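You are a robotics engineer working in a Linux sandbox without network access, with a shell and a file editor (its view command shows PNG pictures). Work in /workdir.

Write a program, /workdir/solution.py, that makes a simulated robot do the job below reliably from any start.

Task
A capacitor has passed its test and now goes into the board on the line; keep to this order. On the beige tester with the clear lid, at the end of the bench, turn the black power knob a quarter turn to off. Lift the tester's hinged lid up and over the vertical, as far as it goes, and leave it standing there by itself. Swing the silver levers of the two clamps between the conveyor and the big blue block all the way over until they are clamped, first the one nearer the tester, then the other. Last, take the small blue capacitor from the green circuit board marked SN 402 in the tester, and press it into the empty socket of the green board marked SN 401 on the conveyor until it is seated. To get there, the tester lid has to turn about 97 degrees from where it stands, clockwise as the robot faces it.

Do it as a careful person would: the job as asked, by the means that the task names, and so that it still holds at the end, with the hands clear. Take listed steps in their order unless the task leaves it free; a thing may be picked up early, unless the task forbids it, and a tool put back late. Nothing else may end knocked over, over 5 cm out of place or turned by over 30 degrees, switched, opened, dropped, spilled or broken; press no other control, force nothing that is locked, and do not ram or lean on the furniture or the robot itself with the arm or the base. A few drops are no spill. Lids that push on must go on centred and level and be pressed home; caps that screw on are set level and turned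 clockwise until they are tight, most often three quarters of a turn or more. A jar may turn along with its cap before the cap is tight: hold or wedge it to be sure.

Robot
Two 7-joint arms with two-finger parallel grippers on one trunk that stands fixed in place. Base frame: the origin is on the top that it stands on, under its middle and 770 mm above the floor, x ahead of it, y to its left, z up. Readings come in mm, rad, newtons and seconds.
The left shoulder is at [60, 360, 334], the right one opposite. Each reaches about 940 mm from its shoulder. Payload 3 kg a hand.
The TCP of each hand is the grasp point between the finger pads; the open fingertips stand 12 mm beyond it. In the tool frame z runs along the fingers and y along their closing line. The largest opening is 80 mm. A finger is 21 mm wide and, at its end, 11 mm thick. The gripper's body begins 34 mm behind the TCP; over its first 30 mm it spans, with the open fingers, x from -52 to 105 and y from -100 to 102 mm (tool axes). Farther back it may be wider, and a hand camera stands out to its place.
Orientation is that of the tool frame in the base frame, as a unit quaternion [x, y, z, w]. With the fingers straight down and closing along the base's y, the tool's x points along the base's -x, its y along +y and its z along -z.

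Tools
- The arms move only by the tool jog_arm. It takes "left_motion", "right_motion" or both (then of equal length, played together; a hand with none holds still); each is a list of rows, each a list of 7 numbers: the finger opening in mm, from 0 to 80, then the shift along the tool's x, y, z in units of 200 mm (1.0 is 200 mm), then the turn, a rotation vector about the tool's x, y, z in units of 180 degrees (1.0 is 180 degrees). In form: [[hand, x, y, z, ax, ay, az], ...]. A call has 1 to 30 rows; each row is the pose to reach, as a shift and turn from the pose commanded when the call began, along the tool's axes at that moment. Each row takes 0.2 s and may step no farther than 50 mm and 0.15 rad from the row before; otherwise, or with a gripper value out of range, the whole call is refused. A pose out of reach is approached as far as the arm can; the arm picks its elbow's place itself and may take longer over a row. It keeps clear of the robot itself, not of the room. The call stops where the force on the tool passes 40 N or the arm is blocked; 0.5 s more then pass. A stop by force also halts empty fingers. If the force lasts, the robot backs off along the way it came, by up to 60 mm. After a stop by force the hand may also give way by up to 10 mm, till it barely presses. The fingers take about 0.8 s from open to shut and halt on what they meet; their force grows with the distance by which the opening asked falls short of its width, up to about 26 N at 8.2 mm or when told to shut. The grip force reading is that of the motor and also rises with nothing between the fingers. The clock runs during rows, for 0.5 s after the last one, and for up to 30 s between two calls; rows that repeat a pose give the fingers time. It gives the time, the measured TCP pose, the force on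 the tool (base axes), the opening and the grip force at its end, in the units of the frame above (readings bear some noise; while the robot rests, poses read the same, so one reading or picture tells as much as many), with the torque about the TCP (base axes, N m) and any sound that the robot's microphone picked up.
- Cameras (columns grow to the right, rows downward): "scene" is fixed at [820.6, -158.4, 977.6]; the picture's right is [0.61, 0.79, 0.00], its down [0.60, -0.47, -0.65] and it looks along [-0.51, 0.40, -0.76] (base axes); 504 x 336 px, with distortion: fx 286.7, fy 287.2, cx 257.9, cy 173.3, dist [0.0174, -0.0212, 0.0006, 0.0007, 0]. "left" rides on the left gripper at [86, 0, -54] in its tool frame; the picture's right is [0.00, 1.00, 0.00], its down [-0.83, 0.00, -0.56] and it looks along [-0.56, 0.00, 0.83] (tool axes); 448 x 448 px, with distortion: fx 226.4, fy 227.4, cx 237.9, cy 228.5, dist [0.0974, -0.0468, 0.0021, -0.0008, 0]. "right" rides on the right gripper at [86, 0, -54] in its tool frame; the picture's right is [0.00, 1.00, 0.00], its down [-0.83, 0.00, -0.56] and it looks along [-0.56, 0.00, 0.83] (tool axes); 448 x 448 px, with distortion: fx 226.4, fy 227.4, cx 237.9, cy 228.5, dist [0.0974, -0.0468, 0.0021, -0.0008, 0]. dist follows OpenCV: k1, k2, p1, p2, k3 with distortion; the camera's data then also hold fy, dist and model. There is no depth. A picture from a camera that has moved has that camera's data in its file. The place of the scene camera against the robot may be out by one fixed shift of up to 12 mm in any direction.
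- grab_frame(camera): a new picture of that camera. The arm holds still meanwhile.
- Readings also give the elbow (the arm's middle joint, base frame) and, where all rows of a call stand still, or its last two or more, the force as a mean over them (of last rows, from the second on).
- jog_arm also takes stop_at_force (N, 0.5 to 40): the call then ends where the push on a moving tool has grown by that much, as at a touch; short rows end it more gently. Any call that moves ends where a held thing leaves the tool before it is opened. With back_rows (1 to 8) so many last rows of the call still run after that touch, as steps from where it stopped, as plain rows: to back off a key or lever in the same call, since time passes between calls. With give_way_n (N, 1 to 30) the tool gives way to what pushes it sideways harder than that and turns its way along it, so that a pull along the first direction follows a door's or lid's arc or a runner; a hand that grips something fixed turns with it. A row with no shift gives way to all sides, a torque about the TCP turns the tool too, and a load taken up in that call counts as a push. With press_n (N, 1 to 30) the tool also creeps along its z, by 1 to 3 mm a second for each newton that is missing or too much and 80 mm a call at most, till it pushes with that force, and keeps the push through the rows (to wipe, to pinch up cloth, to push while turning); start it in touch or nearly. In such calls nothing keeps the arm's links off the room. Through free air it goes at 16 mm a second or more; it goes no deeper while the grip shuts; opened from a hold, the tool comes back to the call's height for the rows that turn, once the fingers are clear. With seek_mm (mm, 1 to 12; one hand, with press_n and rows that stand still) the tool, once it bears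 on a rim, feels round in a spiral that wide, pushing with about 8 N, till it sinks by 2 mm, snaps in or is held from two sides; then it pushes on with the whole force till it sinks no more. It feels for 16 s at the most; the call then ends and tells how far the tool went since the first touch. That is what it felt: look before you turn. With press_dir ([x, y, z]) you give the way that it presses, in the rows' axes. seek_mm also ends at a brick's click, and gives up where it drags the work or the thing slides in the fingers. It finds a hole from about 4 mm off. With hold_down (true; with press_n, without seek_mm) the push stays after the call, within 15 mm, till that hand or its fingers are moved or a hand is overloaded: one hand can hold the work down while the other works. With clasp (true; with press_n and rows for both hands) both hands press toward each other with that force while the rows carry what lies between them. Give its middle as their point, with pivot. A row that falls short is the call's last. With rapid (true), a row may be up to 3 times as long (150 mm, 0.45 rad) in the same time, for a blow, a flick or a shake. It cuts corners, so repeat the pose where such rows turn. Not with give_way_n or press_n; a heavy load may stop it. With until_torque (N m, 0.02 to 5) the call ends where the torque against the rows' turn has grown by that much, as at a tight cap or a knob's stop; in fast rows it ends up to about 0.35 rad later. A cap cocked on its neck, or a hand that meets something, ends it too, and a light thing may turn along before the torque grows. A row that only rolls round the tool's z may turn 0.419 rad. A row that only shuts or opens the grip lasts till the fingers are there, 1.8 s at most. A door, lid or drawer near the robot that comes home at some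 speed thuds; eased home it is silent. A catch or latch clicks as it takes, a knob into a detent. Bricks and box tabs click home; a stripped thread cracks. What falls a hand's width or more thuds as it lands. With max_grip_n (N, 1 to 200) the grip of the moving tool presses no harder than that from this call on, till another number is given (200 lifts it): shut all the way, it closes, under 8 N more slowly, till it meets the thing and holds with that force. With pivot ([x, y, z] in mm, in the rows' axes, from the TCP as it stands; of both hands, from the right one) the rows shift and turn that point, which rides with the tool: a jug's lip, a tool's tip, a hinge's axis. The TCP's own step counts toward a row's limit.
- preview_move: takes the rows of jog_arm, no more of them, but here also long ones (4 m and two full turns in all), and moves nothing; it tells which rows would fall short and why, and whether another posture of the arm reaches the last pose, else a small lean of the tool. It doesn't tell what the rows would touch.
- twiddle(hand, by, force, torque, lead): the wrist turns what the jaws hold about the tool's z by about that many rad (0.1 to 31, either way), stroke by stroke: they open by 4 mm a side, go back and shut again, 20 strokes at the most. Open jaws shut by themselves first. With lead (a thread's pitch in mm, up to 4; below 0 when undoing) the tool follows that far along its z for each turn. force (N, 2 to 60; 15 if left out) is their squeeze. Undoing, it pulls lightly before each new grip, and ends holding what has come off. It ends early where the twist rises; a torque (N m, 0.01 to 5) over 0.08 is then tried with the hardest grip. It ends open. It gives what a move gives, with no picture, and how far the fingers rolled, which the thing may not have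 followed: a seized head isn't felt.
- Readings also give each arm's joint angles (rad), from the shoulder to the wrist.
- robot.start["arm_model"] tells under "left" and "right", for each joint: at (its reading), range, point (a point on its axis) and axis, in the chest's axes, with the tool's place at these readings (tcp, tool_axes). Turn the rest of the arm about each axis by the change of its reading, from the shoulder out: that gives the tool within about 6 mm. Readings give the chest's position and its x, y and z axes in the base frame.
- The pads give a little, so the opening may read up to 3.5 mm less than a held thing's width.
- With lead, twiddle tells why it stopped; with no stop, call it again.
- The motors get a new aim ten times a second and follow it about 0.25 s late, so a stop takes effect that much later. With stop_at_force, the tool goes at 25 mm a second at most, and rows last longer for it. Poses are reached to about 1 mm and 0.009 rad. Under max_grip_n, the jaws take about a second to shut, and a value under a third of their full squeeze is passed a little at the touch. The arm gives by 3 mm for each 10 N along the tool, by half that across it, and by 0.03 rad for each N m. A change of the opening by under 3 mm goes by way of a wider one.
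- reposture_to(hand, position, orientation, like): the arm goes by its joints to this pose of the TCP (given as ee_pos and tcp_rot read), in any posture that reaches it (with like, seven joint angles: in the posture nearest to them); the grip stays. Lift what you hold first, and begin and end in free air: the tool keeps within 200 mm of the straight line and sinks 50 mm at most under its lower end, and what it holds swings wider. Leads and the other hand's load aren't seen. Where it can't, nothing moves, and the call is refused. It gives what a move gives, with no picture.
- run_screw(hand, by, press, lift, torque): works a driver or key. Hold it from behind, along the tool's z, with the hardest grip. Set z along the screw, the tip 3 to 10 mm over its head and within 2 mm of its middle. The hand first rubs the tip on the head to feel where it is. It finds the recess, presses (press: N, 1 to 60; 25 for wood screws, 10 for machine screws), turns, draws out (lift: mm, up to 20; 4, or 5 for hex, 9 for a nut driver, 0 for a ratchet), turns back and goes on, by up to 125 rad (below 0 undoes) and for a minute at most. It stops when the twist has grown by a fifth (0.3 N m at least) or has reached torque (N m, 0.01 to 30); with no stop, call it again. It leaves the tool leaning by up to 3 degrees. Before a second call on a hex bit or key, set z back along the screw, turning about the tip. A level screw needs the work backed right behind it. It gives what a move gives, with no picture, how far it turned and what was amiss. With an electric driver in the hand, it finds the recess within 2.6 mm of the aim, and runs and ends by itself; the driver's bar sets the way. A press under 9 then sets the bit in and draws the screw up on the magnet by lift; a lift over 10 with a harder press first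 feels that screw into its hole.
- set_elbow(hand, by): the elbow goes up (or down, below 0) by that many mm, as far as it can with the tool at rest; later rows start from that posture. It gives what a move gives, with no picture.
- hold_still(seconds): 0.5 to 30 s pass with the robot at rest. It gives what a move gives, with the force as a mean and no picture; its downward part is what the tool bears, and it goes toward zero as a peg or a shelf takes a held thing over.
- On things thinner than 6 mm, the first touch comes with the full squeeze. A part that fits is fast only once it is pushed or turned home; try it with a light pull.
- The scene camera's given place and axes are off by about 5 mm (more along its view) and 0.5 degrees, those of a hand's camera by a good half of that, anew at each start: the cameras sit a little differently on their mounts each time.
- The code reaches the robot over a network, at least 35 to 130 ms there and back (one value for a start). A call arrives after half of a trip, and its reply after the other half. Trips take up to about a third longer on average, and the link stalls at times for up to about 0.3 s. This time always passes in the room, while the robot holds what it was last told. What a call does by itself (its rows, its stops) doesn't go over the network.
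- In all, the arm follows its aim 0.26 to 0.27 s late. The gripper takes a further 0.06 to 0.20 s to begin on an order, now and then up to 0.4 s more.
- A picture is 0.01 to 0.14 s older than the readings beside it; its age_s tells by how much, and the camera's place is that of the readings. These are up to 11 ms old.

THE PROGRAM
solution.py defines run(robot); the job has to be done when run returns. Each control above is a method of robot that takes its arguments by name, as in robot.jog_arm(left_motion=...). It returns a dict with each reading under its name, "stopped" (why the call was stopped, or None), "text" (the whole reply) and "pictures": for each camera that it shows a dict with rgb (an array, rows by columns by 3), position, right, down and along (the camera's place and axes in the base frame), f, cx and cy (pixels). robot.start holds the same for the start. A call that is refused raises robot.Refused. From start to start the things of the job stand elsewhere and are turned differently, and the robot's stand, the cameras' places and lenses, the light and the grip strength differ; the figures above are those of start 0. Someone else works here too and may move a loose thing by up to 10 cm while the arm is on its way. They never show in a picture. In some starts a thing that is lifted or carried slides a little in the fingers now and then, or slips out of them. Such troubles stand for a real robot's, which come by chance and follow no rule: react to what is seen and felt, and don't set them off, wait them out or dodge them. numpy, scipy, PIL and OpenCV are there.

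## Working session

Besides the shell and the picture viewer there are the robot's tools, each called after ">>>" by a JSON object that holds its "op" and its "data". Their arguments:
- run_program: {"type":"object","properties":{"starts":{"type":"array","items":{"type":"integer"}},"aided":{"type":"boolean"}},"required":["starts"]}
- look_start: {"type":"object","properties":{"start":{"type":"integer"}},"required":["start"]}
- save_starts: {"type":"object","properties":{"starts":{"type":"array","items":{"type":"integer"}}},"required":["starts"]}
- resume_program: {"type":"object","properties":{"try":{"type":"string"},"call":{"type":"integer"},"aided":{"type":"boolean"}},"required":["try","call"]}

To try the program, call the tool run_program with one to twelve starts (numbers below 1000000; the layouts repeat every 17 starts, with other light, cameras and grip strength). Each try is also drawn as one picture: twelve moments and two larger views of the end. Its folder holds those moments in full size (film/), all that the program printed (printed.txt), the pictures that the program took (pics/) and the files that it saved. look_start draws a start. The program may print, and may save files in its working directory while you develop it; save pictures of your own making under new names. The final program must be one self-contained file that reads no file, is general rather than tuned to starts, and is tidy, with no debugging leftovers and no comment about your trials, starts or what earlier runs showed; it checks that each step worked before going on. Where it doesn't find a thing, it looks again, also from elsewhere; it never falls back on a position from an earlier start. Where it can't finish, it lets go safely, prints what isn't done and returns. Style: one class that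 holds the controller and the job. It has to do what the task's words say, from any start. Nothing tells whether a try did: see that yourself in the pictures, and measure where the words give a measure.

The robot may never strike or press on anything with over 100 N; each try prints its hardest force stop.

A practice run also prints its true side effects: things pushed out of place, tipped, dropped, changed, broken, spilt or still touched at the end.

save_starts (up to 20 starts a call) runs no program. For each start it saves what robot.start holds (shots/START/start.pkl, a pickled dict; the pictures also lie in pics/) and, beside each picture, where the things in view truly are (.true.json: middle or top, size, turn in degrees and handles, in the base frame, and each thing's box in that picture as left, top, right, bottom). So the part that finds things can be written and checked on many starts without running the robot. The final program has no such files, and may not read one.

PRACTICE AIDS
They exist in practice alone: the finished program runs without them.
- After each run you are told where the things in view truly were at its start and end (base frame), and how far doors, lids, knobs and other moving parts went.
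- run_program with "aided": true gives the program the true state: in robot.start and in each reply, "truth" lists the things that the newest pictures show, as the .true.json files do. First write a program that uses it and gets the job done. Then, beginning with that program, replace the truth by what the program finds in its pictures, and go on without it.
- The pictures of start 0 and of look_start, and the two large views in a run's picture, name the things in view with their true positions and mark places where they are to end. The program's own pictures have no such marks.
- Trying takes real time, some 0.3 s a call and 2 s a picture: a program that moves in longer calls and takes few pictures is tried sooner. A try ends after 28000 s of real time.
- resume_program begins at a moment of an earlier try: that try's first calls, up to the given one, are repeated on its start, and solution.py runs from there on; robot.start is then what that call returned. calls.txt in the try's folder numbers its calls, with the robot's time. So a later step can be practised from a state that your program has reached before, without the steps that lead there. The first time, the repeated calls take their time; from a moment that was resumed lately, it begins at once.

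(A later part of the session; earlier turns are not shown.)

>>> {"op": "run_program", "data": {"starts": [40001,41018,52036,63054,74072,85090,96108,107126,218144,329162]}}

```text
start 40001: the program ran to its end; ended at 240 s after 117 calls; force stops 0; side effects: none; picture: runs/041_start40001/film.png
truly, at the start (base frame, mm): tester power switch middle [45.0, 800.0, 70.0], turned to 90.0 degrees (shut 0.0, open 90.0); tester lid middle [200.0, 710.0, 94.0], turned to -0.0 degrees (shut 0.0, open 100.0); left swing clamp middle [664.0, 151.0, 199.0], turned to 0.0 degrees (shut 0.0, open 58.0); right swing clamp middle [664.0, 23.0, 198.0], turned to 0.0 degrees (shut 0.0, open 58.0); blue capacitor middle [60.0, 710.0, 73.0], turned -90.0 degrees; board SN 401 socket top [574.0, 74.0, 157.0], turned -90.0 degrees; circuit board middle [574.0, 74.0, 159.0], turned -90.0 degrees; board carrier middle [574.0, 74.0, 156.0], turned -90.0 degrees; circuit board middle [60.0, 710.0, 64.0], turned -90.0 degrees
truly, at the end (base frame, mm): tester power switch middle [45.0, 800.0, 70.0], turned to 0.0 degrees (shut 0.0, open 90.0); tester lid middle [326.0, 710.0, 152.0], turned to 100.0 degrees (shut 0.0, open 100.0); left swing clamp middle [644.0, 137.0, 199.0], turned to 58.0 degrees (shut 0.0, open 58.0); right swing clamp middle [644.0, 9.0, 198.0], turned to 58.0 degrees (shut 0.0, open 58.0); blue capacitor middle [574.0, 73.0, 168.0], turned -90.0 degrees; board SN 401 socket top [574.0, 73.0, 157.0], turned -90.0 degrees; left clamp piston middle [618.0, 142.0, 169.0], slid to 1.6 (shut 0.0, open 4.0); circuit board middle [574.0, 73.0, 159.0], turned -90.0 degrees; right clamp piston middle [618.0, 15.0, 169.0], slid to 1.6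 (shut 0.0, open 4.0); board carrier middle [574.0, 73.0, 156.0], turned -90.0 degrees; board carrier middle [574.0, -426.0, 156.0], turned -90.0 degrees; small pin header middle [675.0, -358.0, 165.0], turned -115.0 degrees; small pin header middle [678.0, -382.0, 165.0], turned -68.0 degrees; small pin header middle [675.0, -430.0, 165.0], turned -74.0 degrees; small pin header middle [681.0, -406.0, 165.0], turned -71.0 degrees; lamp switch middle [330.0, -495.0, 65.0], turned to 0.0 degrees (shut 0.0, open 90.0)
truly, parts that move: tester power switch turns from 0 (shut) to 90 (open) degrees: 90 at the start, -0 to 90 on the way, 0 at the end; tester lid turns from 0 (shut) to 100 (open) degrees: -0 at the start, -0 to 100 on the way, 100 at the end; left swing clamp turns from 0 (shut) to 58 (open) degrees: 0 at the start, 0 to 58 on the way, 58 at the end; right swing clamp turns from 0 (shut) to 58 (open) degrees: 0 at the start, 0 to 58 on the way, 58 at the end; lamp switch turns from 0 (shut) to 90 (open) degrees: 0 at the start, 0 to 0 on the way, 0 at the end; main switch turns from 0 (shut) to 90 (open) degrees: 90 at the start, 90 to 90 on the way, 90 at the end; test button slides from 0 (shut) to 3 (open) mm: -0 at the start, -0 to -0 on the way, -0 at the end; left socket contact slides from 0 (shut) to 2 (open) mm: -0 at the start, -0 to 0.5 on the way, 0.4 at the end
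The job is done.

start 41018: the program ran to its end; ended at 236 s after 118 calls; force stops 0; side effects: none; picture: runs/041_start41018/film.png
truly, at the start (base frame, mm): tester power switch middle [-5.0, 750.0, 70.0], turned to 90.0 degrees (shut 0.0, open 90.0); tester lid middle [150.0, 660.0, 94.0], turned to -0.0 degrees (shut 0.0, open 100.0); left swing clamp middle [614.0, 101.0, 199.0], turned to 0.0 degrees (shut 0.0, open 58.0); right swing clamp middle [614.0, -27.0, 198.0], turned to 0.0 degrees (shut 0.0, open 58.0); blue capacitor middle [6.0, 660.0, 73.0], turned -90.0 degrees; board SN 401 socket top [524.0, 24.0, 157.0], turned -90.0 degrees; circuit board middle [524.0, 24.0, 159.0], turned -90.0 degrees; board carrier middle [524.0, 24.0, 156.0], turned -90.0 degrees; circuit board middle [6.0, 660.0, 64.0], turned -90.0 degrees
truly, at the end (base frame, mm): tester power switch middle [-5.0, 750.0, 70.0], turned to 0.0 degrees (shut 0.0, open 90.0); tester lid middle [276.0, 660.0, 152.0], turned to 100.0 degrees (shut 0.0, open 100.0); left swing clamp middle [594.0, 87.0, 199.0], turned to 58.0 degrees (shut 0.0, open 58.0); right swing clamp middle [594.0, -41.0, 198.0], turned to 58.0 degrees (shut 0.0, open 58.0); blue capacitor middle [523.0, 23.0, 168.0], turned -90.0 degrees; board SN 401 socket top [524.0, 23.0, 157.0], turned -90.0 degrees; left clamp piston middle [568.0, 92.0, 169.0], slid to 1.6 (shut 0.0, open 4.0); circuit board middle [524.0, 23.0, 159.0], turned -90.0 degrees; right clamp piston middle [568.0, -35.0, 169.0], slid to 1.6 (shut 0.0, open 4.0); board carrier middle [524.0, 23.0, 156.0], turned -90.0 degrees; board carrier middle [524.0, -476.0, 156.0], turned -90.0 degrees; small pin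 header middle [625.0, -408.0, 165.0], turned -115.0 degrees; small pin header middle [628.0, -432.0, 165.0], turned -68.0 degrees; small pin header middle [631.0, -456.0, 165.0], turned -71.0 degrees; small pin header middle [625.0, -480.0, 165.0], turned -74.0 degrees; small pin header middle [654.0, -412.0, 165.0], turned -77.0 degrees
truly, parts that move: tester power switch turns from 0 (shut) to 90 (open) degrees: 90 at the start, -0 to 90 on the way, 0 at the end; tester lid turns from 0 (shut) to 100 (open) degrees: -0 at the start, -0 to 100 on the way, 100 at the end; left swing clamp turns from 0 (shut) to 58 (open) degrees: 0 at the start, 0 to 58 on the way, 58 at the end; right swing clamp turns from 0 (shut) to 58 (open) degrees: 0 at the start, 0 to 58 on the way, 58 at the end; test button slides from 0 (shut) to 3 (open) mm: -0 at the start, -0 to -0 on the way, -0 at the end; left socket contact slides from 0 (shut) to 2 (open) mm: -0 at the start, -0 to 0.5 on the way, 0.5 at the end; left clamp piston slides from 0 (shut) to 4 (open) mm: -0 at the start, -0 to 1.6 on the way, 1.6 at the end; right socket contact slides from 0 (shut) to 2 (open) mm: -0 at the start, -0 to 0.5 on the way, 0.5 at the end
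The job is done.

start 52036: the program ran to its end; ended at 244 s after 127 calls; force stops 0; side effects: none; picture: runs/041_start52036/film.png
truly, at the start (base frame, mm): tester power switch middle [-5.0, 750.0, 70.0], turned to 90.0 degrees (shut 0.0, open 90.0); tester lid middle [150.0, 660.0, 94.0], turned to -0.0 degrees (shut 0.0, open 100.0); left swing clamp middle [614.0, 101.0, 199.0], turned to 0.0 degrees (shut 0.0, open 58.0); right swing clamp middle [614.0, -27.0, 198.0], turned to 0.0 degrees (shut 0.0, open 58.0); blue capacitor middle [6.0, 660.0, 73.0], turned -90.0 degrees; board SN 401 socket top [524.0, 24.0, 157.0], turned -90.0 degrees; circuit board middle [524.0, 24.0, 159.0], turned -90.0 degrees; board carrier middle [524.0, 24.0, 156.0], turned -90.0 degrees; circuit board middle [6.0, 660.0, 64.0], turned -90.0 degrees
truly, at the end (base frame, mm): tester power switch middle [-5.0, 750.0, 70.0], turned to 0.0 degrees (shut 0.0, open 90.0); tester lid middle [276.0, 660.0, 152.0], turned to 100.0 degrees (shut 0.0, open 100.0); left swing clamp middle [594.0, 87.0, 199.0], turned to 58.0 degrees (shut 0.0, open 58.0); right swing clamp middle [594.0, -41.0, 198.0], turned to 58.0 degrees (shut 0.0, open 58.0); blue capacitor middle [524.0, 23.0, 168.0], turned -90.0 degrees; board SN 401 socket top [525.0, 23.0, 157.0], turned -90.0 degrees; left clamp piston middle [568.0, 92.0, 169.0], slid to 1.6 (shut 0.0, open 4.0); circuit board middle [525.0, 23.0, 159.0], turned -90.0 degrees; right clamp piston middle [568.0, -35.0, 169.0], slid to 1.6 (shut 0.0, open 4.0); board carrier middle [524.0, 23.0, 156.0], turned -90.0 degrees; board carrier middle [524.0, -476.0, 156.0], turned -90.0 degrees; small pin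 header middle [625.0, -408.0, 165.0], turned -115.0 degrees; small pin header middle [628.0, -432.0, 165.0], turned -68.0 degrees; small pin header middle [631.0, -456.0, 165.0], turned -71.0 degrees; small pin header middle [625.0, -480.0, 165.0], turned -74.0 degrees; small pin header middle [654.0, -412.0, 165.0], turned -77.0 degrees
truly, parts that move: tester power switch turns from 0 (shut) to 90 (open) degrees: 90 at the start, -0 to 90 on the way, 0 at the end; tester lid turns from 0 (shut) to 100 (open) degrees: -0 at the start, -0 to 100 on the way, 100 at the end; left swing clamp turns from 0 (shut) to 58 (open) degrees: 0 at the start, 0 to 58 on the way, 58 at the end; right swing clamp turns from 0 (shut) to 58 (open) degrees: 0 at the start, 0 to 58 on the way, 58 at the end; test button slides from 0 (shut) to 3 (open) mm: -0 at the start, -0 to -0 on the way, -0 at the end; left socket contact slides from 0 (shut) to 2 (open) mm: -0 at the start, -0 to 0.5 on the way, 0.4 at the end; left clamp piston slides from 0 (shut) to 4 (open) mm: -0 at the start, -0 to 1.6 on the way, 1.6 at the end; right socket contact slides from 0 (shut) to 2 (open) mm: -0 at the start, -0 to 0.5 on the way, 0.5 at the end
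The job is done.

start 63054: the program ran to its end; ended at 230 s after 111 calls; force stops 0; side effects: none; picture: runs/041_start63054/film.png
truly, at the start (base frame, mm): tester power switch middle [-5.0, 800.0, 70.0], turned to 90.0 degrees (shut 0.0, open 90.0); tester lid middle [150.0, 710.0, 94.0], turned to -0.0 degrees (shut 0.0, open 100.0); left swing clamp middle [614.0, 151.0, 199.0], turned to 0.0 degrees (shut 0.0, open 58.0); right swing clamp middle [614.0, 23.0, 198.0], turned to 0.0 degrees (shut 0.0, open 58.0); blue capacitor middle [-3.0, 710.0, 73.0], turned -90.0 degrees; board SN 401 socket top [524.0, 74.0, 157.0], turned -90.0 degrees; circuit board middle [524.0, 74.0, 159.0], turned -90.0 degrees; board carrier middle [524.0, 74.0, 156.0], turned -90.0 degrees; circuit board middle [-3.0, 710.0, 64.0], turned -90.0 degrees
truly, at the end (base frame, mm): tester power switch middle [-5.0, 800.0, 70.0], turned to 0.0 degrees (shut 0.0, open 90.0); tester lid middle [276.0, 710.0, 152.0], turned to 100.0 degrees (shut 0.0, open 100.0); left swing clamp middle [594.0, 137.0, 199.0], turned to 58.0 degrees (shut 0.0, open 58.0); right swing clamp middle [594.0, 9.0, 198.0], turned to 58.0 degrees (shut 0.0, open 58.0); blue capacitor middle [523.0, 74.0, 168.0], turned -90.0 degrees; board SN 401 socket top [524.0, 74.0, 157.0], turned -90.0 degrees; left clamp piston middle [568.0, 142.0, 169.0], slid to 1.6 (shut 0.0, open 4.0); circuit board middle [524.0, 74.0, 159.0], turned -90.0 degrees; board carrier middle [524.0, 73.0, 156.0], turned -90.0 degrees; right clamp piston middle [568.0, 15.0, 169.0], slid to 1.6 (shut 0.0, open 4.0); board carrier middle [524.0, -426.0, 156.0], turned -90.0 degrees; small pin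 header middle [625.0, -358.0, 165.0], turned -115.0 degrees; small pin header middle [628.0, -382.0, 165.0], turned -68.0 degrees; small pin header middle [631.0, -406.0, 165.0], turned -71.0 degrees; small pin header middle [625.0, -430.0, 165.0], turned -74.0 degrees; small pin header middle [654.0, -362.0, 165.0], turned -77.0 degrees
truly, parts that move: tester power switch turns from 0 (shut) to 90 (open) degrees: 90 at the start, -0 to 90 on the way, 0 at the end; tester lid turns from 0 (shut) to 100 (open) degrees: -0 at the start, -0 to 100 on the way, 100 at the end; left swing clamp turns from 0 (shut) to 58 (open) degrees: 0 at the start, 0 to 58 on the way, 58 at the end; right swing clamp turns from 0 (shut) to 58 (open) degrees: 0 at the start, 0 to 58 on the way, 58 at the end; main switch turns from 0 (shut) to 90 (open) degrees: 90 at the start, 90 to 90 on the way, 90 at the end; test button slides from 0 (shut) to 3 (open) mm: -0 at the start, -0 to -0 on the way, -0 at the end; left socket contact slides from 0 (shut) to 2 (open) mm: -0 at the start, -0 to 0.5 on the way, 0.4 at the end; left clamp piston slides from 0 (shut) to 4 (open) mm: -0 at the start, -0 to 1.6 on the way, 1.6 at the end
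The job is done.

start 74072: the program ran to its end; ended at 219 s after 111 calls; force stops 0; side effects: none; picture: runs/041_start74072/film.png
truly, at the start (base frame, mm): tester power switch middle [-5.0, 800.0, 70.0], turned to 90.0 degrees (shut 0.0, open 90.0); tester lid middle [150.0, 710.0, 94.0], turned to -0.0 degrees (shut 0.0, open 100.0); left swing clamp middle [614.0, 151.0, 199.0], turned to 0.0 degrees (shut 0.0, open 58.0); right swing clamp middle [614.0, 23.0, 198.0], turned to 0.0 degrees (shut 0.0, open 58.0); blue capacitor middle [19.0, 710.0, 73.0], turned -90.0 degrees; board SN 401 socket top [524.0, 74.0, 157.0], turned -90.0 degrees; circuit board middle [524.0, 74.0, 159.0], turned -90.0 degrees; board carrier middle [524.0, 74.0, 156.0], turned -90.0 degrees; circuit board middle [19.0, 710.0, 64.0], turned -90.0 degrees; test button middle [-2.0, 615.0, 65.0], slid to -0.0 (shut 0.0, open 3.0); board tester plug middle [288.0, 980.0, 95.0], turned -90.0 degrees; board tester cord middle [157.0, 936.0, 10.0]
truly, at the end (base frame, mm): tester power switch middle [-5.0, 800.0, 70.0], turned to 0.0 degrees (shut 0.0, open 90.0); tester lid middle [276.0, 710.0, 152.0], turned to 100.0 degrees (shut 0.0, open 100.0); left swing clamp middle [594.0, 137.0, 199.0], turned to 58.0 degrees (shut 0.0, open 58.0); right swing clamp middle [594.0, 9.0, 198.0], turned to 58.0 degrees (shut 0.0, open 58.0); blue capacitor middle [524.0, 74.0, 168.0], turned -90.0 degrees; board SN 401 socket top [524.0, 74.0, 157.0], turned -90.0 degrees; left clamp piston middle [568.0, 142.0, 169.0], slid to 1.6 (shut 0.0, open 4.0); left socket contact middle [524.0, 100.0, 159.0], slid to 0.5 (shut 0.0, open 2.0); circuit board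 middle [524.0, 74.0, 159.0], turned -90.0 degrees; right clamp piston middle [568.0, 15.0, 169.0], slid to 1.6 (shut 0.0, open 4.0); board carrier middle [524.0, 73.0, 156.0], turned -90.0 degrees; board carrier middle [524.0, -426.0, 156.0], turned -90.0 degrees; small pin header middle [625.0, -358.0, 165.0], turned -115.0 degrees; small pin header middle [628.0, -382.0, 165.0], turned -68.0 degrees; small pin header middle [631.0, -406.0, 165.0], turned -71.0 degrees; small pin header middle [625.0, -430.0, 165.0], turned -74.0 degrees
truly, parts that move: tester power switch turns from 0 (shut) to 90 (open) degrees: 90 at the start, -0 to 90 on the way, 0 at the end; tester lid turns from 0 (shut) to 100 (open) degrees: -0 at the start, -0 to 100 on the way, 100 at the end; left swing clamp turns from 0 (shut) to 58 (open) degrees: 0 at the start, 0 to 58 on the way, 58 at the end; right swing clamp turns from 0 (shut) to 58 (open) degrees: 0 at the start, 0 to 58 on the way, 58 at the end; test button slides from 0 (shut) to 3 (open) mm: -0 at the start, -0 to -0 on the way, -0 at the end; left socket contact slides from 0 (shut) to 2 (open) mm: -0 at the start, -0 to 0.5 on the way, 0.5 at the end; left clamp piston slides from 0 (shut) to 4 (open) mm: -0 at the start, -0 to 1.6 on the way, 1.6 at the end; right socket contact slides from 0 (shut) to 2 (open) mm: -0 at the start, -0 to 0.5 on the way, 0.5 at the end
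The job is done.

start 85090: the program ran to its end; ended at 231 s after 120 calls; force stops 0; side effects: none; picture: runs/041_start85090/film.png
truly, at the start (base frame, mm): tester power switch middle [45.0, 750.0, 70.0], turned to 90.0 degrees (shut 0.0, open 90.0); tester lid middle [200.0, 660.0, 94.0], turned to -0.0 degrees (shut 0.0, open 100.0); left swing clamp middle [664.0, 101.0, 199.0], turned to 0.0 degrees (shut 0.0, open 58.0); right swing clamp middle [664.0, -27.0, 198.0], turned to 0.0 degrees (shut 0.0, open 58.0); blue capacitor middle [42.0, 660.0, 73.0], turned -90.0 degrees; board SN 401 socket top [574.0, 24.0, 157.0], turned -90.0 degrees; circuit board middle [574.0, 24.0, 159.0], turned -90.0 degrees; board carrier middle [574.0, 24.0, 156.0], turned -90.0 degrees; circuit board middle [42.0, 660.0, 64.0], turned -90.0 degrees; test button middle [48.0, 565.0, 65.0], slid to -0.0 (shut 0.0, open 3.0); board tester cord middle [207.0, 886.0, 10.0]; board tester plug middle [338.0, 930.0, 95.0], turned -90.0 degrees
truly, at the end (base frame, mm): tester power switch middle [45.0, 750.0, 70.0], turned to 0.0 degrees (shut 0.0, open 90.0); tester lid middle [326.0, 660.0, 152.0], turned to 100.0 degrees (shut 0.0, open 100.0); left swing clamp middle [644.0, 87.0, 199.0], turned to 58.0 degrees (shut 0.0, open 58.0); right swing clamp middle [644.0, -41.0, 198.0], turned to 58.0 degrees (shut 0.0, open 58.0); blue capacitor middle [572.0, 23.0, 168.0], turned -90.0 degrees; board SN 401 socket top [573.0, 23.0, 157.0], turned -90.0 degrees; left clamp piston middle [618.0, 92.0, 169.0], slid to 1.6 (shut 0.0, open 4.0); circuit board middle [573.0, 23.0, 159.0], turned -90.0 degrees; right clamp piston middle [618.0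, -35.0, 169.0], slid to 1.6 (shut 0.0, open 4.0); board carrier middle [574.0, 23.0, 156.0], turned -90.0 degrees; board carrier middle [574.0, -476.0, 156.0], turned -90.0 degrees; small pin header middle [675.0, -408.0, 165.0], turned -115.0 degrees; small pin header middle [678.0, -432.0, 165.0], turned -68.0 degrees; small pin header middle [681.0, -456.0, 165.0], turned -71.0 degrees; small pin header middle [675.0, -480.0, 165.0], turned -74.0 degrees; small pin header middle [704.0, -412.0, 165.0], turned -77.0 degrees
truly, parts that move: tester power switch turns from 0 (shut) to 90 (open) degrees: 90 at the start, -0 to 90 on the way, 0 at the end; tester lid turns from 0 (shut) to 100 (open) degrees: -0 at the start, -0 to 100 on the way, 100 at the end; left swing clamp turns from 0 (shut) to 58 (open) degrees: 0 at the start, 0 to 58 on the way, 58 at the end; right swing clamp turns from 0 (shut) to 58 (open) degrees: 0 at the start, 0 to 58 on the way, 58 at the end; test button slides from 0 (shut) to 3 (open) mm: -0 at the start, -0 to -0 on the way, -0 at the end; lamp switch turns from 0 (shut) to 90 (open) degrees: 0 at the start, 0 to 0 on the way, 0 at the end; left socket contact slides from 0 (shut) to 2 (open) mm: -0 at the start, -0 to 0.5 on the way, 0.4 at the end; left clamp piston slides from 0 (shut) to 4 (open) mm: -0 at the start, -0 to 1.6 on the way, 1.6 at the end
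The job is done.

start 96108: the program ran to its end; ended at 234 s after 116 calls; force stops 0; side effects: none; picture: runs/041_start96108/film.png
truly, at the start (base frame, mm): tester power switch middle [-5.0, 800.0, 70.0], turned to 90.0 degrees (shut 0.0, open 90.0); tester lid middle [150.0, 710.0, 94.0], turned to -0.0 degrees (shut 0.0, open 100.0); left swing clamp middle [614.0, 151.0, 199.0], turned to 0.0 degrees (shut 0.0, open 58.0); right swing clamp middle [614.0, 23.0, 198.0], turned to 0.0 degrees (shut 0.0, open 58.0); blue capacitor middle [23.0, 710.0, 73.0], turned -90.0 degrees; board SN 401 socket top [524.0, 74.0, 157.0], turned -90.0 degrees; circuit board middle [524.0, 74.0, 159.0], turned -90.0 degrees; board carrier middle [524.0, 74.0, 156.0], turned -90.0 degrees; circuit board middle [23.0, 710.0, 64.0], turned -90.0 degrees; test button middle [-2.0, 615.0, 65.0], slid to -0.0 (shut 0.0, open 3.0); board tester plug middle [288.0, 980.0, 95.0], turned -90.0 degrees; board tester cord middle [157.0, 936.0, 10.0]
truly, at the end (base frame, mm): tester power switch middle [-5.0, 800.0, 70.0], turned to 0.0 degrees (shut 0.0, open 90.0); tester lid middle [276.0, 710.0, 152.0], turned to 100.0 degrees (shut 0.0, open 100.0); left swing clamp middle [594.0, 137.0, 199.0], turned to 58.0 degrees (shut 0.0, open 58.0); right swing clamp middle [594.0, 9.0, 198.0], turned to 58.0 degrees (shut 0.0, open 58.0); blue capacitor middle [523.0, 74.0, 168.0], turned -90.0 degrees; board SN 401 socket top [524.0, 74.0, 157.0], turned -90.0 degrees; left clamp piston middle [568.0, 142.0, 169.0], slid to 1.6 (shut 0.0, open 4.0); left socket contact middle [524.0, 100.0, 159.0], slid to 0.5 (shut 0.0, open 2.0); circuit board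 middle [524.0, 74.0, 159.0], turned -90.0 degrees; right clamp piston middle [568.0, 15.0, 169.0], slid to 1.6 (shut 0.0, open 4.0); board carrier middle [524.0, 73.0, 156.0], turned -90.0 degrees; board carrier middle [524.0, -426.0, 156.0], turned -90.0 degrees; small pin header middle [625.0, -358.0, 165.0], turned -115.0 degrees; small pin header middle [628.0, -382.0, 165.0], turned -68.0 degrees; small pin header middle [631.0, -406.0, 165.0], turned -71.0 degrees; small pin header middle [625.0, -430.0, 165.0], turned -74.0 degrees
truly, parts that move: tester power switch turns from 0 (shut) to 90 (open) degrees: 90 at the start, -0 to 90 on the way, 0 at the end; tester lid turns from 0 (shut) to 100 (open) degrees: -0 at the start, -0 to 100 on the way, 100 at the end; left swing clamp turns from 0 (shut) to 58 (open) degrees: 0 at the start, 0 to 58 on the way, 58 at the end; right swing clamp turns from 0 (shut) to 58 (open) degrees: 0 at the start, 0 to 58 on the way, 58 at the end; test button slides from 0 (shut) to 3 (open) mm: -0 at the start, -0 to -0 on the way, -0 at the end; left socket contact slides from 0 (shut) to 2 (open) mm: -0 at the start, -0 to 0.5 on the way, 0.5 at the end; left clamp piston slides from 0 (shut) to 4 (open) mm: -0 at the start, -0 to 1.6 on the way, 1.6 at the end; right socket contact slides from 0 (shut) to 2 (open) mm: -0 at the start, -0 to 0.5 on the way, 0.5 at the end
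The job is done.

start 107126: the program ran to its end; ended at 229 s after 114 calls; force stops 0; side effects: none; picture: runs/041_start107126/film.png
truly, at the start (base frame, mm): tester power switch middle [-5.0, 800.0, 70.0], turned to 90.0 degrees (shut 0.0, open 90.0); tester lid middle [150.0, 710.0, 94.0], turned to -0.0 degrees (shut 0.0, open 100.0); left swing clamp middle [614.0, 151.0, 199.0], turned to 0.0 degrees (shut 0.0, open 58.0); right swing clamp middle [614.0, 23.0, 198.0], turned to 0.0 degrees (shut 0.0, open 58.0); blue capacitor middle [33.0, 710.0, 74.0], turned -90.0 degrees; board SN 401 socket top [524.0, 74.0, 157.0], turned -90.0 degrees; circuit board middle [524.0, 74.0, 159.0], turned -90.0 degrees; board carrier middle [524.0, 74.0, 156.0], turned -90.0 degrees; circuit board middle [33.0, 710.0, 64.0], turned -90.0 degrees; test button middle [-2.0, 615.0, 65.0], slid to -0.0 (shut 0.0, open 3.0)
truly, at the end (base frame, mm): tester power switch middle [-5.0, 800.0, 70.0], turned to 0.0 degrees (shut 0.0, open 90.0); tester lid middle [276.0, 710.0, 152.0], turned to 100.0 degrees (shut 0.0, open 100.0); left swing clamp middle [594.0, 137.0, 199.0], turned to 58.0 degrees (shut 0.0, open 58.0); right swing clamp middle [594.0, 9.0, 198.0], turned to 58.0 degrees (shut 0.0, open 58.0); blue capacitor middle [524.0, 75.0, 168.0], turned -90.0 degrees; board SN 401 socket top [525.0, 75.0, 157.0], turned -90.0 degrees; left clamp piston middle [568.0, 142.0, 169.0], slid to 1.6 (shut 0.0, open 4.0); circuit board middle [525.0, 75.0, 159.0], turned -90.0 degrees; board carrier middle [524.0, 73.0, 156.0], turned -90.0 degrees; right clamp piston middle [568.0, 15.0, 169.0], slid to 1.6 (shut 0.0, open 4.0);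 board carrier middle [524.0, -426.0, 156.0], turned -90.0 degrees; small pin header middle [625.0, -358.0, 165.0], turned -115.0 degrees; small pin header middle [628.0, -382.0, 165.0], turned -68.0 degrees; small pin header middle [631.0, -406.0, 165.0], turned -71.0 degrees; small pin header middle [625.0, -430.0, 165.0], turned -74.0 degrees; small pin header middle [654.0, -362.0, 165.0], turned -77.0 degrees
truly, parts that move: tester power switch turns from 0 (shut) to 90 (open) degrees: 90 at the start, -0 to 90 on the way, 0 at the end; tester lid turns from 0 (shut) to 100 (open) degrees: -0 at the start, -0 to 100 on the way, 100 at the end; left swing clamp turns from 0 (shut) to 58 (open) degrees: 0 at the start, 0 to 58 on the way, 58 at the end; right swing clamp turns from 0 (shut) to 58 (open) degrees: 0 at the start, 0 to 58 on the way, 58 at the end; test button slides from 0 (shut) to 3 (open) mm: -0 at the start, -0 to -0 on the way, -0 at the end; lamp switch turns from 0 (shut) to 90 (open) degrees: 0 at the start, 0 to 0 on the way, 0 at the end; main switch turns from 0 (shut) to 90 (open) degrees: 90 at the start, 90 to 90 on the way, 90 at the end; left socket contact slides from 0 (shut) to 2 (open) mm: -0 at the start, -0 to 0.5 on the way, 0.5 at the end
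The job is done.

start 218144: the program ran to its end; ended at 241 s after 119 calls; force stops 0; side effects: none; picture: runs/041_start218144/film.png
truly, at the start (base frame, mm): tester power switch middle [45.0, 800.0, 70.0], turned to 90.0 degrees (shut 0.0, open 90.0); tester lid middle [200.0, 710.0, 94.0], turned to -0.0 degrees (shut 0.0, open 100.0); left swing clamp middle [664.0, 151.0, 199.0], turned to 0.0 degrees (shut 0.0, open 58.0); right swing clamp middle [664.0, 23.0, 198.0], turned to 0.0 degrees (shut 0.0, open 58.0); blue capacitor middle [60.0, 710.0, 73.0], turned -90.0 degrees; board SN 401 socket top [574.0, 74.0, 157.0], turned -90.0 degrees; circuit board middle [574.0, 74.0, 159.0], turned -90.0 degrees; board carrier middle [574.0, 74.0, 156.0], turned -90.0 degrees; circuit board middle [60.0, 710.0, 64.0], turned -90.0 degrees; test button middle [48.0, 615.0, 65.0], slid to -0.0 (shut 0.0, open 3.0)
truly, at the end (base frame, mm): tester power switch middle [45.0, 800.0, 70.0], turned to 0.0 degrees (shut 0.0, open 90.0); tester lid middle [326.0, 710.0, 152.0], turned to 100.0 degrees (shut 0.0, open 100.0); left swing clamp middle [644.0, 137.0, 199.0], turned to 58.0 degrees (shut 0.0, open 58.0); right swing clamp middle [644.0, 9.0, 198.0], turned to 58.0 degrees (shut 0.0, open 58.0); blue capacitor middle [572.0, 72.0, 168.0], turned -90.0 degrees; board SN 401 socket top [573.0, 72.0, 157.0], turned -90.0 degrees; left clamp piston middle [618.0, 142.0, 169.0], slid to 1.6 (shut 0.0, open 4.0); left socket contact middle [573.0, 98.0, 159.0], slid to 0.5 (shut 0.0, open 2.0); circuit board middle [573.0, 72.0, 159.0], turned -90.0 degrees; right clamp piston middle [618.0, 15.0, 169.0], slid to 1.6 (shut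 0.0, open 4.0); board carrier middle [574.0, 73.0, 156.0], turned -90.0 degrees; board carrier middle [574.0, -426.0, 156.0], turned -90.0 degrees; small pin header middle [675.0, -358.0, 165.0], turned -115.0 degrees; small pin header middle [678.0, -382.0, 165.0], turned -68.0 degrees; small pin header middle [675.0, -430.0, 165.0], turned -74.0 degrees; small pin header middle [681.0, -406.0, 165.0], turned -71.0 degrees
truly, parts that move: tester power switch turns from 0 (shut) to 90 (open) degrees: 90 at the start, -0 to 90 on the way, 0 at the end; tester lid turns from 0 (shut) to 100 (open) degrees: -0 at the start, -0 to 100 on the way, 100 at the end; left swing clamp turns from 0 (shut) to 58 (open) degrees: 0 at the start, 0 to 58 on the way, 58 at the end; right swing clamp turns from 0 (shut) to 58 (open) degrees: 0 at the start, 0 to 58 on the way, 58 at the end; test button slides from 0 (shut) to 3 (open) mm: -0 at the start, -0 to -0 on the way, -0 at the end; lamp switch turns from 0 (shut) to 90 (open) degrees: 0 at the start, 0 to 0 on the way, 0 at the end; left socket contact slides from 0 (shut) to 2 (open) mm: -0 at the start, -0 to 0.5 on the way, 0.5 at the end; left clamp piston slides from 0 (shut) to 4 (open) mm: -0 at the start, -0 to 1.6 on the way, 1.6 at the end
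The job is done.

start 329162: the program ran to its end; ended at 223 s after 112 calls; force stops 0; side effects: none; picture: runs/041_start329162/film.png
truly, at the start (base frame, mm): tester power switch middle [-5.0, 800.0, 70.0], turned to 90.0 degrees (shut 0.0, open 90.0); tester lid middle [150.0, 710.0, 94.0], turned to -0.0 degrees (shut 0.0, open 100.0); left swing clamp middle [614.0, 151.0, 199.0], turned to 0.0 degrees (shut 0.0, open 58.0); right swing clamp middle [614.0, 23.0, 198.0], turned to 0.0 degrees (shut 0.0, open 58.0); blue capacitor middle [-16.0, 710.0, 73.0], turned -90.0 degrees; board SN 401 socket top [524.0, 74.0, 157.0], turned -90.0 degrees; circuit board middle [524.0, 74.0, 159.0], turned -90.0 degrees; board carrier middle [524.0, 74.0, 156.0], turned -90.0 degrees; circuit board middle [-16.0, 710.0, 64.0], turned -90.0 degrees; test button middle [-2.0, 615.0, 65.0], slid to -0.0 (shut 0.0, open 3.0)
truly, at the end (base frame, mm): tester power switch middle [-5.0, 800.0, 70.0], turned to -0.0 degrees (shut 0.0, open 90.0); tester lid middle [276.0, 710.0, 152.0], turned to 100.0 degrees (shut 0.0, open 100.0); left swing clamp middle [594.0, 137.0, 199.0], turned to 58.0 degrees (shut 0.0, open 58.0); right swing clamp middle [594.0, 9.0, 198.0], turned to 58.0 degrees (shut 0.0, open 58.0); blue capacitor middle [524.0, 71.0, 168.0], turned -90.0 degrees; board SN 401 socket top [524.0, 71.0, 157.0], turned -90.0 degrees; left clamp piston middle [568.0, 142.0, 169.0], slid to 1.6 (shut 0.0, open 4.0); circuit board middle [524.0, 71.0, 159.0], turned -90.0 degrees; right clamp piston middle [568.0, 15.0, 169.0], slid to 1.6 (shut 0.0, open 4.0); board carrier middle [524.0, 73.0, 156.0], turned -90.0 degrees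; board carrier middle [524.0, -426.0, 156.0], turned -90.0 degrees; small pin header middle [625.0, -358.0, 165.0], turned -115.0 degrees; small pin header middle [628.0, -382.0, 165.0], turned -68.0 degrees; small pin header middle [631.0, -406.0, 165.0], turned -71.0 degrees; small pin header middle [625.0, -430.0, 165.0], turned -74.0 degrees; small pin header middle [654.0, -362.0, 165.0], turned -77.0 degrees
truly, parts that move: tester power switch turns from 0 (shut) to 90 (open) degrees: 90 at the start, -0 to 90 on the way, -0 at the end; tester lid turns from 0 (shut) to 100 (open) degrees: -0 at the start, -0 to 100 on the way, 100 at the end; left swing clamp turns from 0 (shut) to 58 (open) degrees: 0 at the start, 0 to 58 on the way, 58 at the end; right swing clamp turns from 0 (shut) to 58 (open) degrees: 0 at the start, 0 to 58 on the way, 58 at the end; test button slides from 0 (shut) to 3 (open) mm: -0 at the start, -0 to -0 on the way, -0 at the end; lamp switch turns from 0 (shut) to 90 (open) degrees: 0 at the start, 0 to 0 on the way, 0 at the end; main switch turns from 0 (shut) to 90 (open) degrees: 90 at the start, 90 to 90 on the way, 90 at the end; left socket contact slides from 0 (shut) to 2 (open) mm: -0 at the start, -0 to 0.5 on the way, 0.5 at the end
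The job is done.
```

```bash
cd /workdir && cmp solution.py bak/solution_final_b.py && echo same && wc -l solution.py && ls runs | tail -15 && cat runs/041_start52036/printed.txt; cat runs/041_start52036/calls.txt | cut -c1-200
```

```text
same
948 solution.py
038_start7519
038_start8642
038_start9777
039_start2047
040_start2047
041_start107126
041_start218144
041_start329162
041_start40001
041_start41018
041_start52036
041_start63054
041_start74072
041_start85090
041_start96108
The job is done.
1 3.1 s jog_arm
2 9.6 s jog_arm
3 9.7 s grab_frame
4 12.8 s jog_arm
5 12.9 s grab_frame
6 16.8 s jog_arm
7 16.8 s grab_frame
8 20.3 s jog_arm
9 20.4 s grab_frame
10 23.4 s jog_arm
11 25.0 s jog_arm
12 26.7 s jog_arm
13 27.9 s jog_arm
14 33.2 s jog_arm
15 34.4 s jog_arm
16 35.4 s jog_arm
17 36.4 s jog_arm
18 37.4 s jog_arm
19 39.2 s jog_arm
20 40.2 s jog_arm
21 41.1 s jog_arm
22 42.1 s jog_arm
23 44.9 s jog_arm
24 46.5 s jog_arm
25 48.5 s jog_arm
26 48.6 s grab_frame
27 54.1 s jog_arm
28 56.3 s jog_arm
29 58.0 s jog_arm
30 59.6 s jog_arm
31 60.8 s jog_arm
32 66.2 s jog_arm
33 69.2 s jog_arm
34 70.6 s jog_arm
35 72.0 s jog_arm
36 73.6 s jog_arm
37 73.7 s grab_frame
38 82.3 s jog_arm
39 83.9 s jog_arm
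40 85.4 s set_elbow
41 87.9 s reposture_to
42 89.8 s reposture_to
43 92.6 s reposture_to
44 94.2 s jog_arm
45 94.3 s grab_frame
46 102.9 s jog_arm
47 103.0 s grab_frame
48 106.6 s jog_arm
49 106.7 s grab_frame
50 111.1 s jog_arm
51 111.1 s grab_frame
52 115.5 s jog_arm
53 115.6 s grab_frame
54 126.2 s jog_arm
55 126.3 s grab_frame
56 129.3 s jog_arm
57 129.4 s grab_frame
58 133.5 s jog_arm
59 135.1 s jog_arm
60 136.8 s jog_arm
61 137.8 s jog_arm
62 141.8 s jog_arm
63 142.8 s jog_arm
64 143.8 s jog_arm
65 144.7 s jog_arm
66 145.8 s jog_arm
67 147.3 s jog_arm
68 149.0 s jog_arm
69 151.0 s jog_arm
70 151.0 s grab_frame
71 155.3 s jog_arm
72 156.8 s jog_arm
73 158.5 s jog_arm
74 159.5 s jog_arm
75 163.5 s jog_arm
76 164.5 s jog_arm
77 165.5 s jog_arm
78 166.5 s jog_arm
79 167.4 s jog_arm
80 168.9 s jog_arm
81 170.4 s jog_arm
82 172.5 s jog_arm
83 172.6 s grab_frame
84 174.1 s jog_arm
85 177.6 s reposture_to
86 180.1 s reposture_to
87 181.7 s reposture_to
88 183.9 s jog_arm
89 184.0 s grab_frame
90 187.2 s jog_arm
91 187.3 s grab_frame
92 189.4 s jog_arm
93 191.6 s jog_arm
94 192.8 s jog_arm
95 194.3 s set_elbow
96 195.6 s reposture_to
97 196.8 s reposture_to
98 199.4 s jog_arm
99 199.5 s grab_frame
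100 201.2 s jog_arm
101 202.8 s jog_arm
102 204.4 s jog_arm
103 206.1 s jog_arm
104 207.9 s jog_arm
105 210.2 s jog_arm
106 212.8 s reposture_to
107 215.5 s reposture_to
108 218.1 s reposture_to
109 220.0 s jog_arm
110 220.1 s grab_frame
111 222.3 s jog_arm
112 222.4 s grab_frame
113 224.2 s jog_arm
114 225.8 s jog_arm
115 226.8 s jog_arm
116 228.2 s jog_arm
117 229.8 s jog_arm
118 231.2 s jog_arm
119 233.3 s jog_arm
120 234.9 s jog_arm
121 236.7 s jog_arm
122 239.1 s jog_arm
123 239.2 s grab_frame
124 241.5 s jog_arm
125 241.6 s grab_frame
126 242.6 s jog_arm
127 244.3 s jog_arm
```

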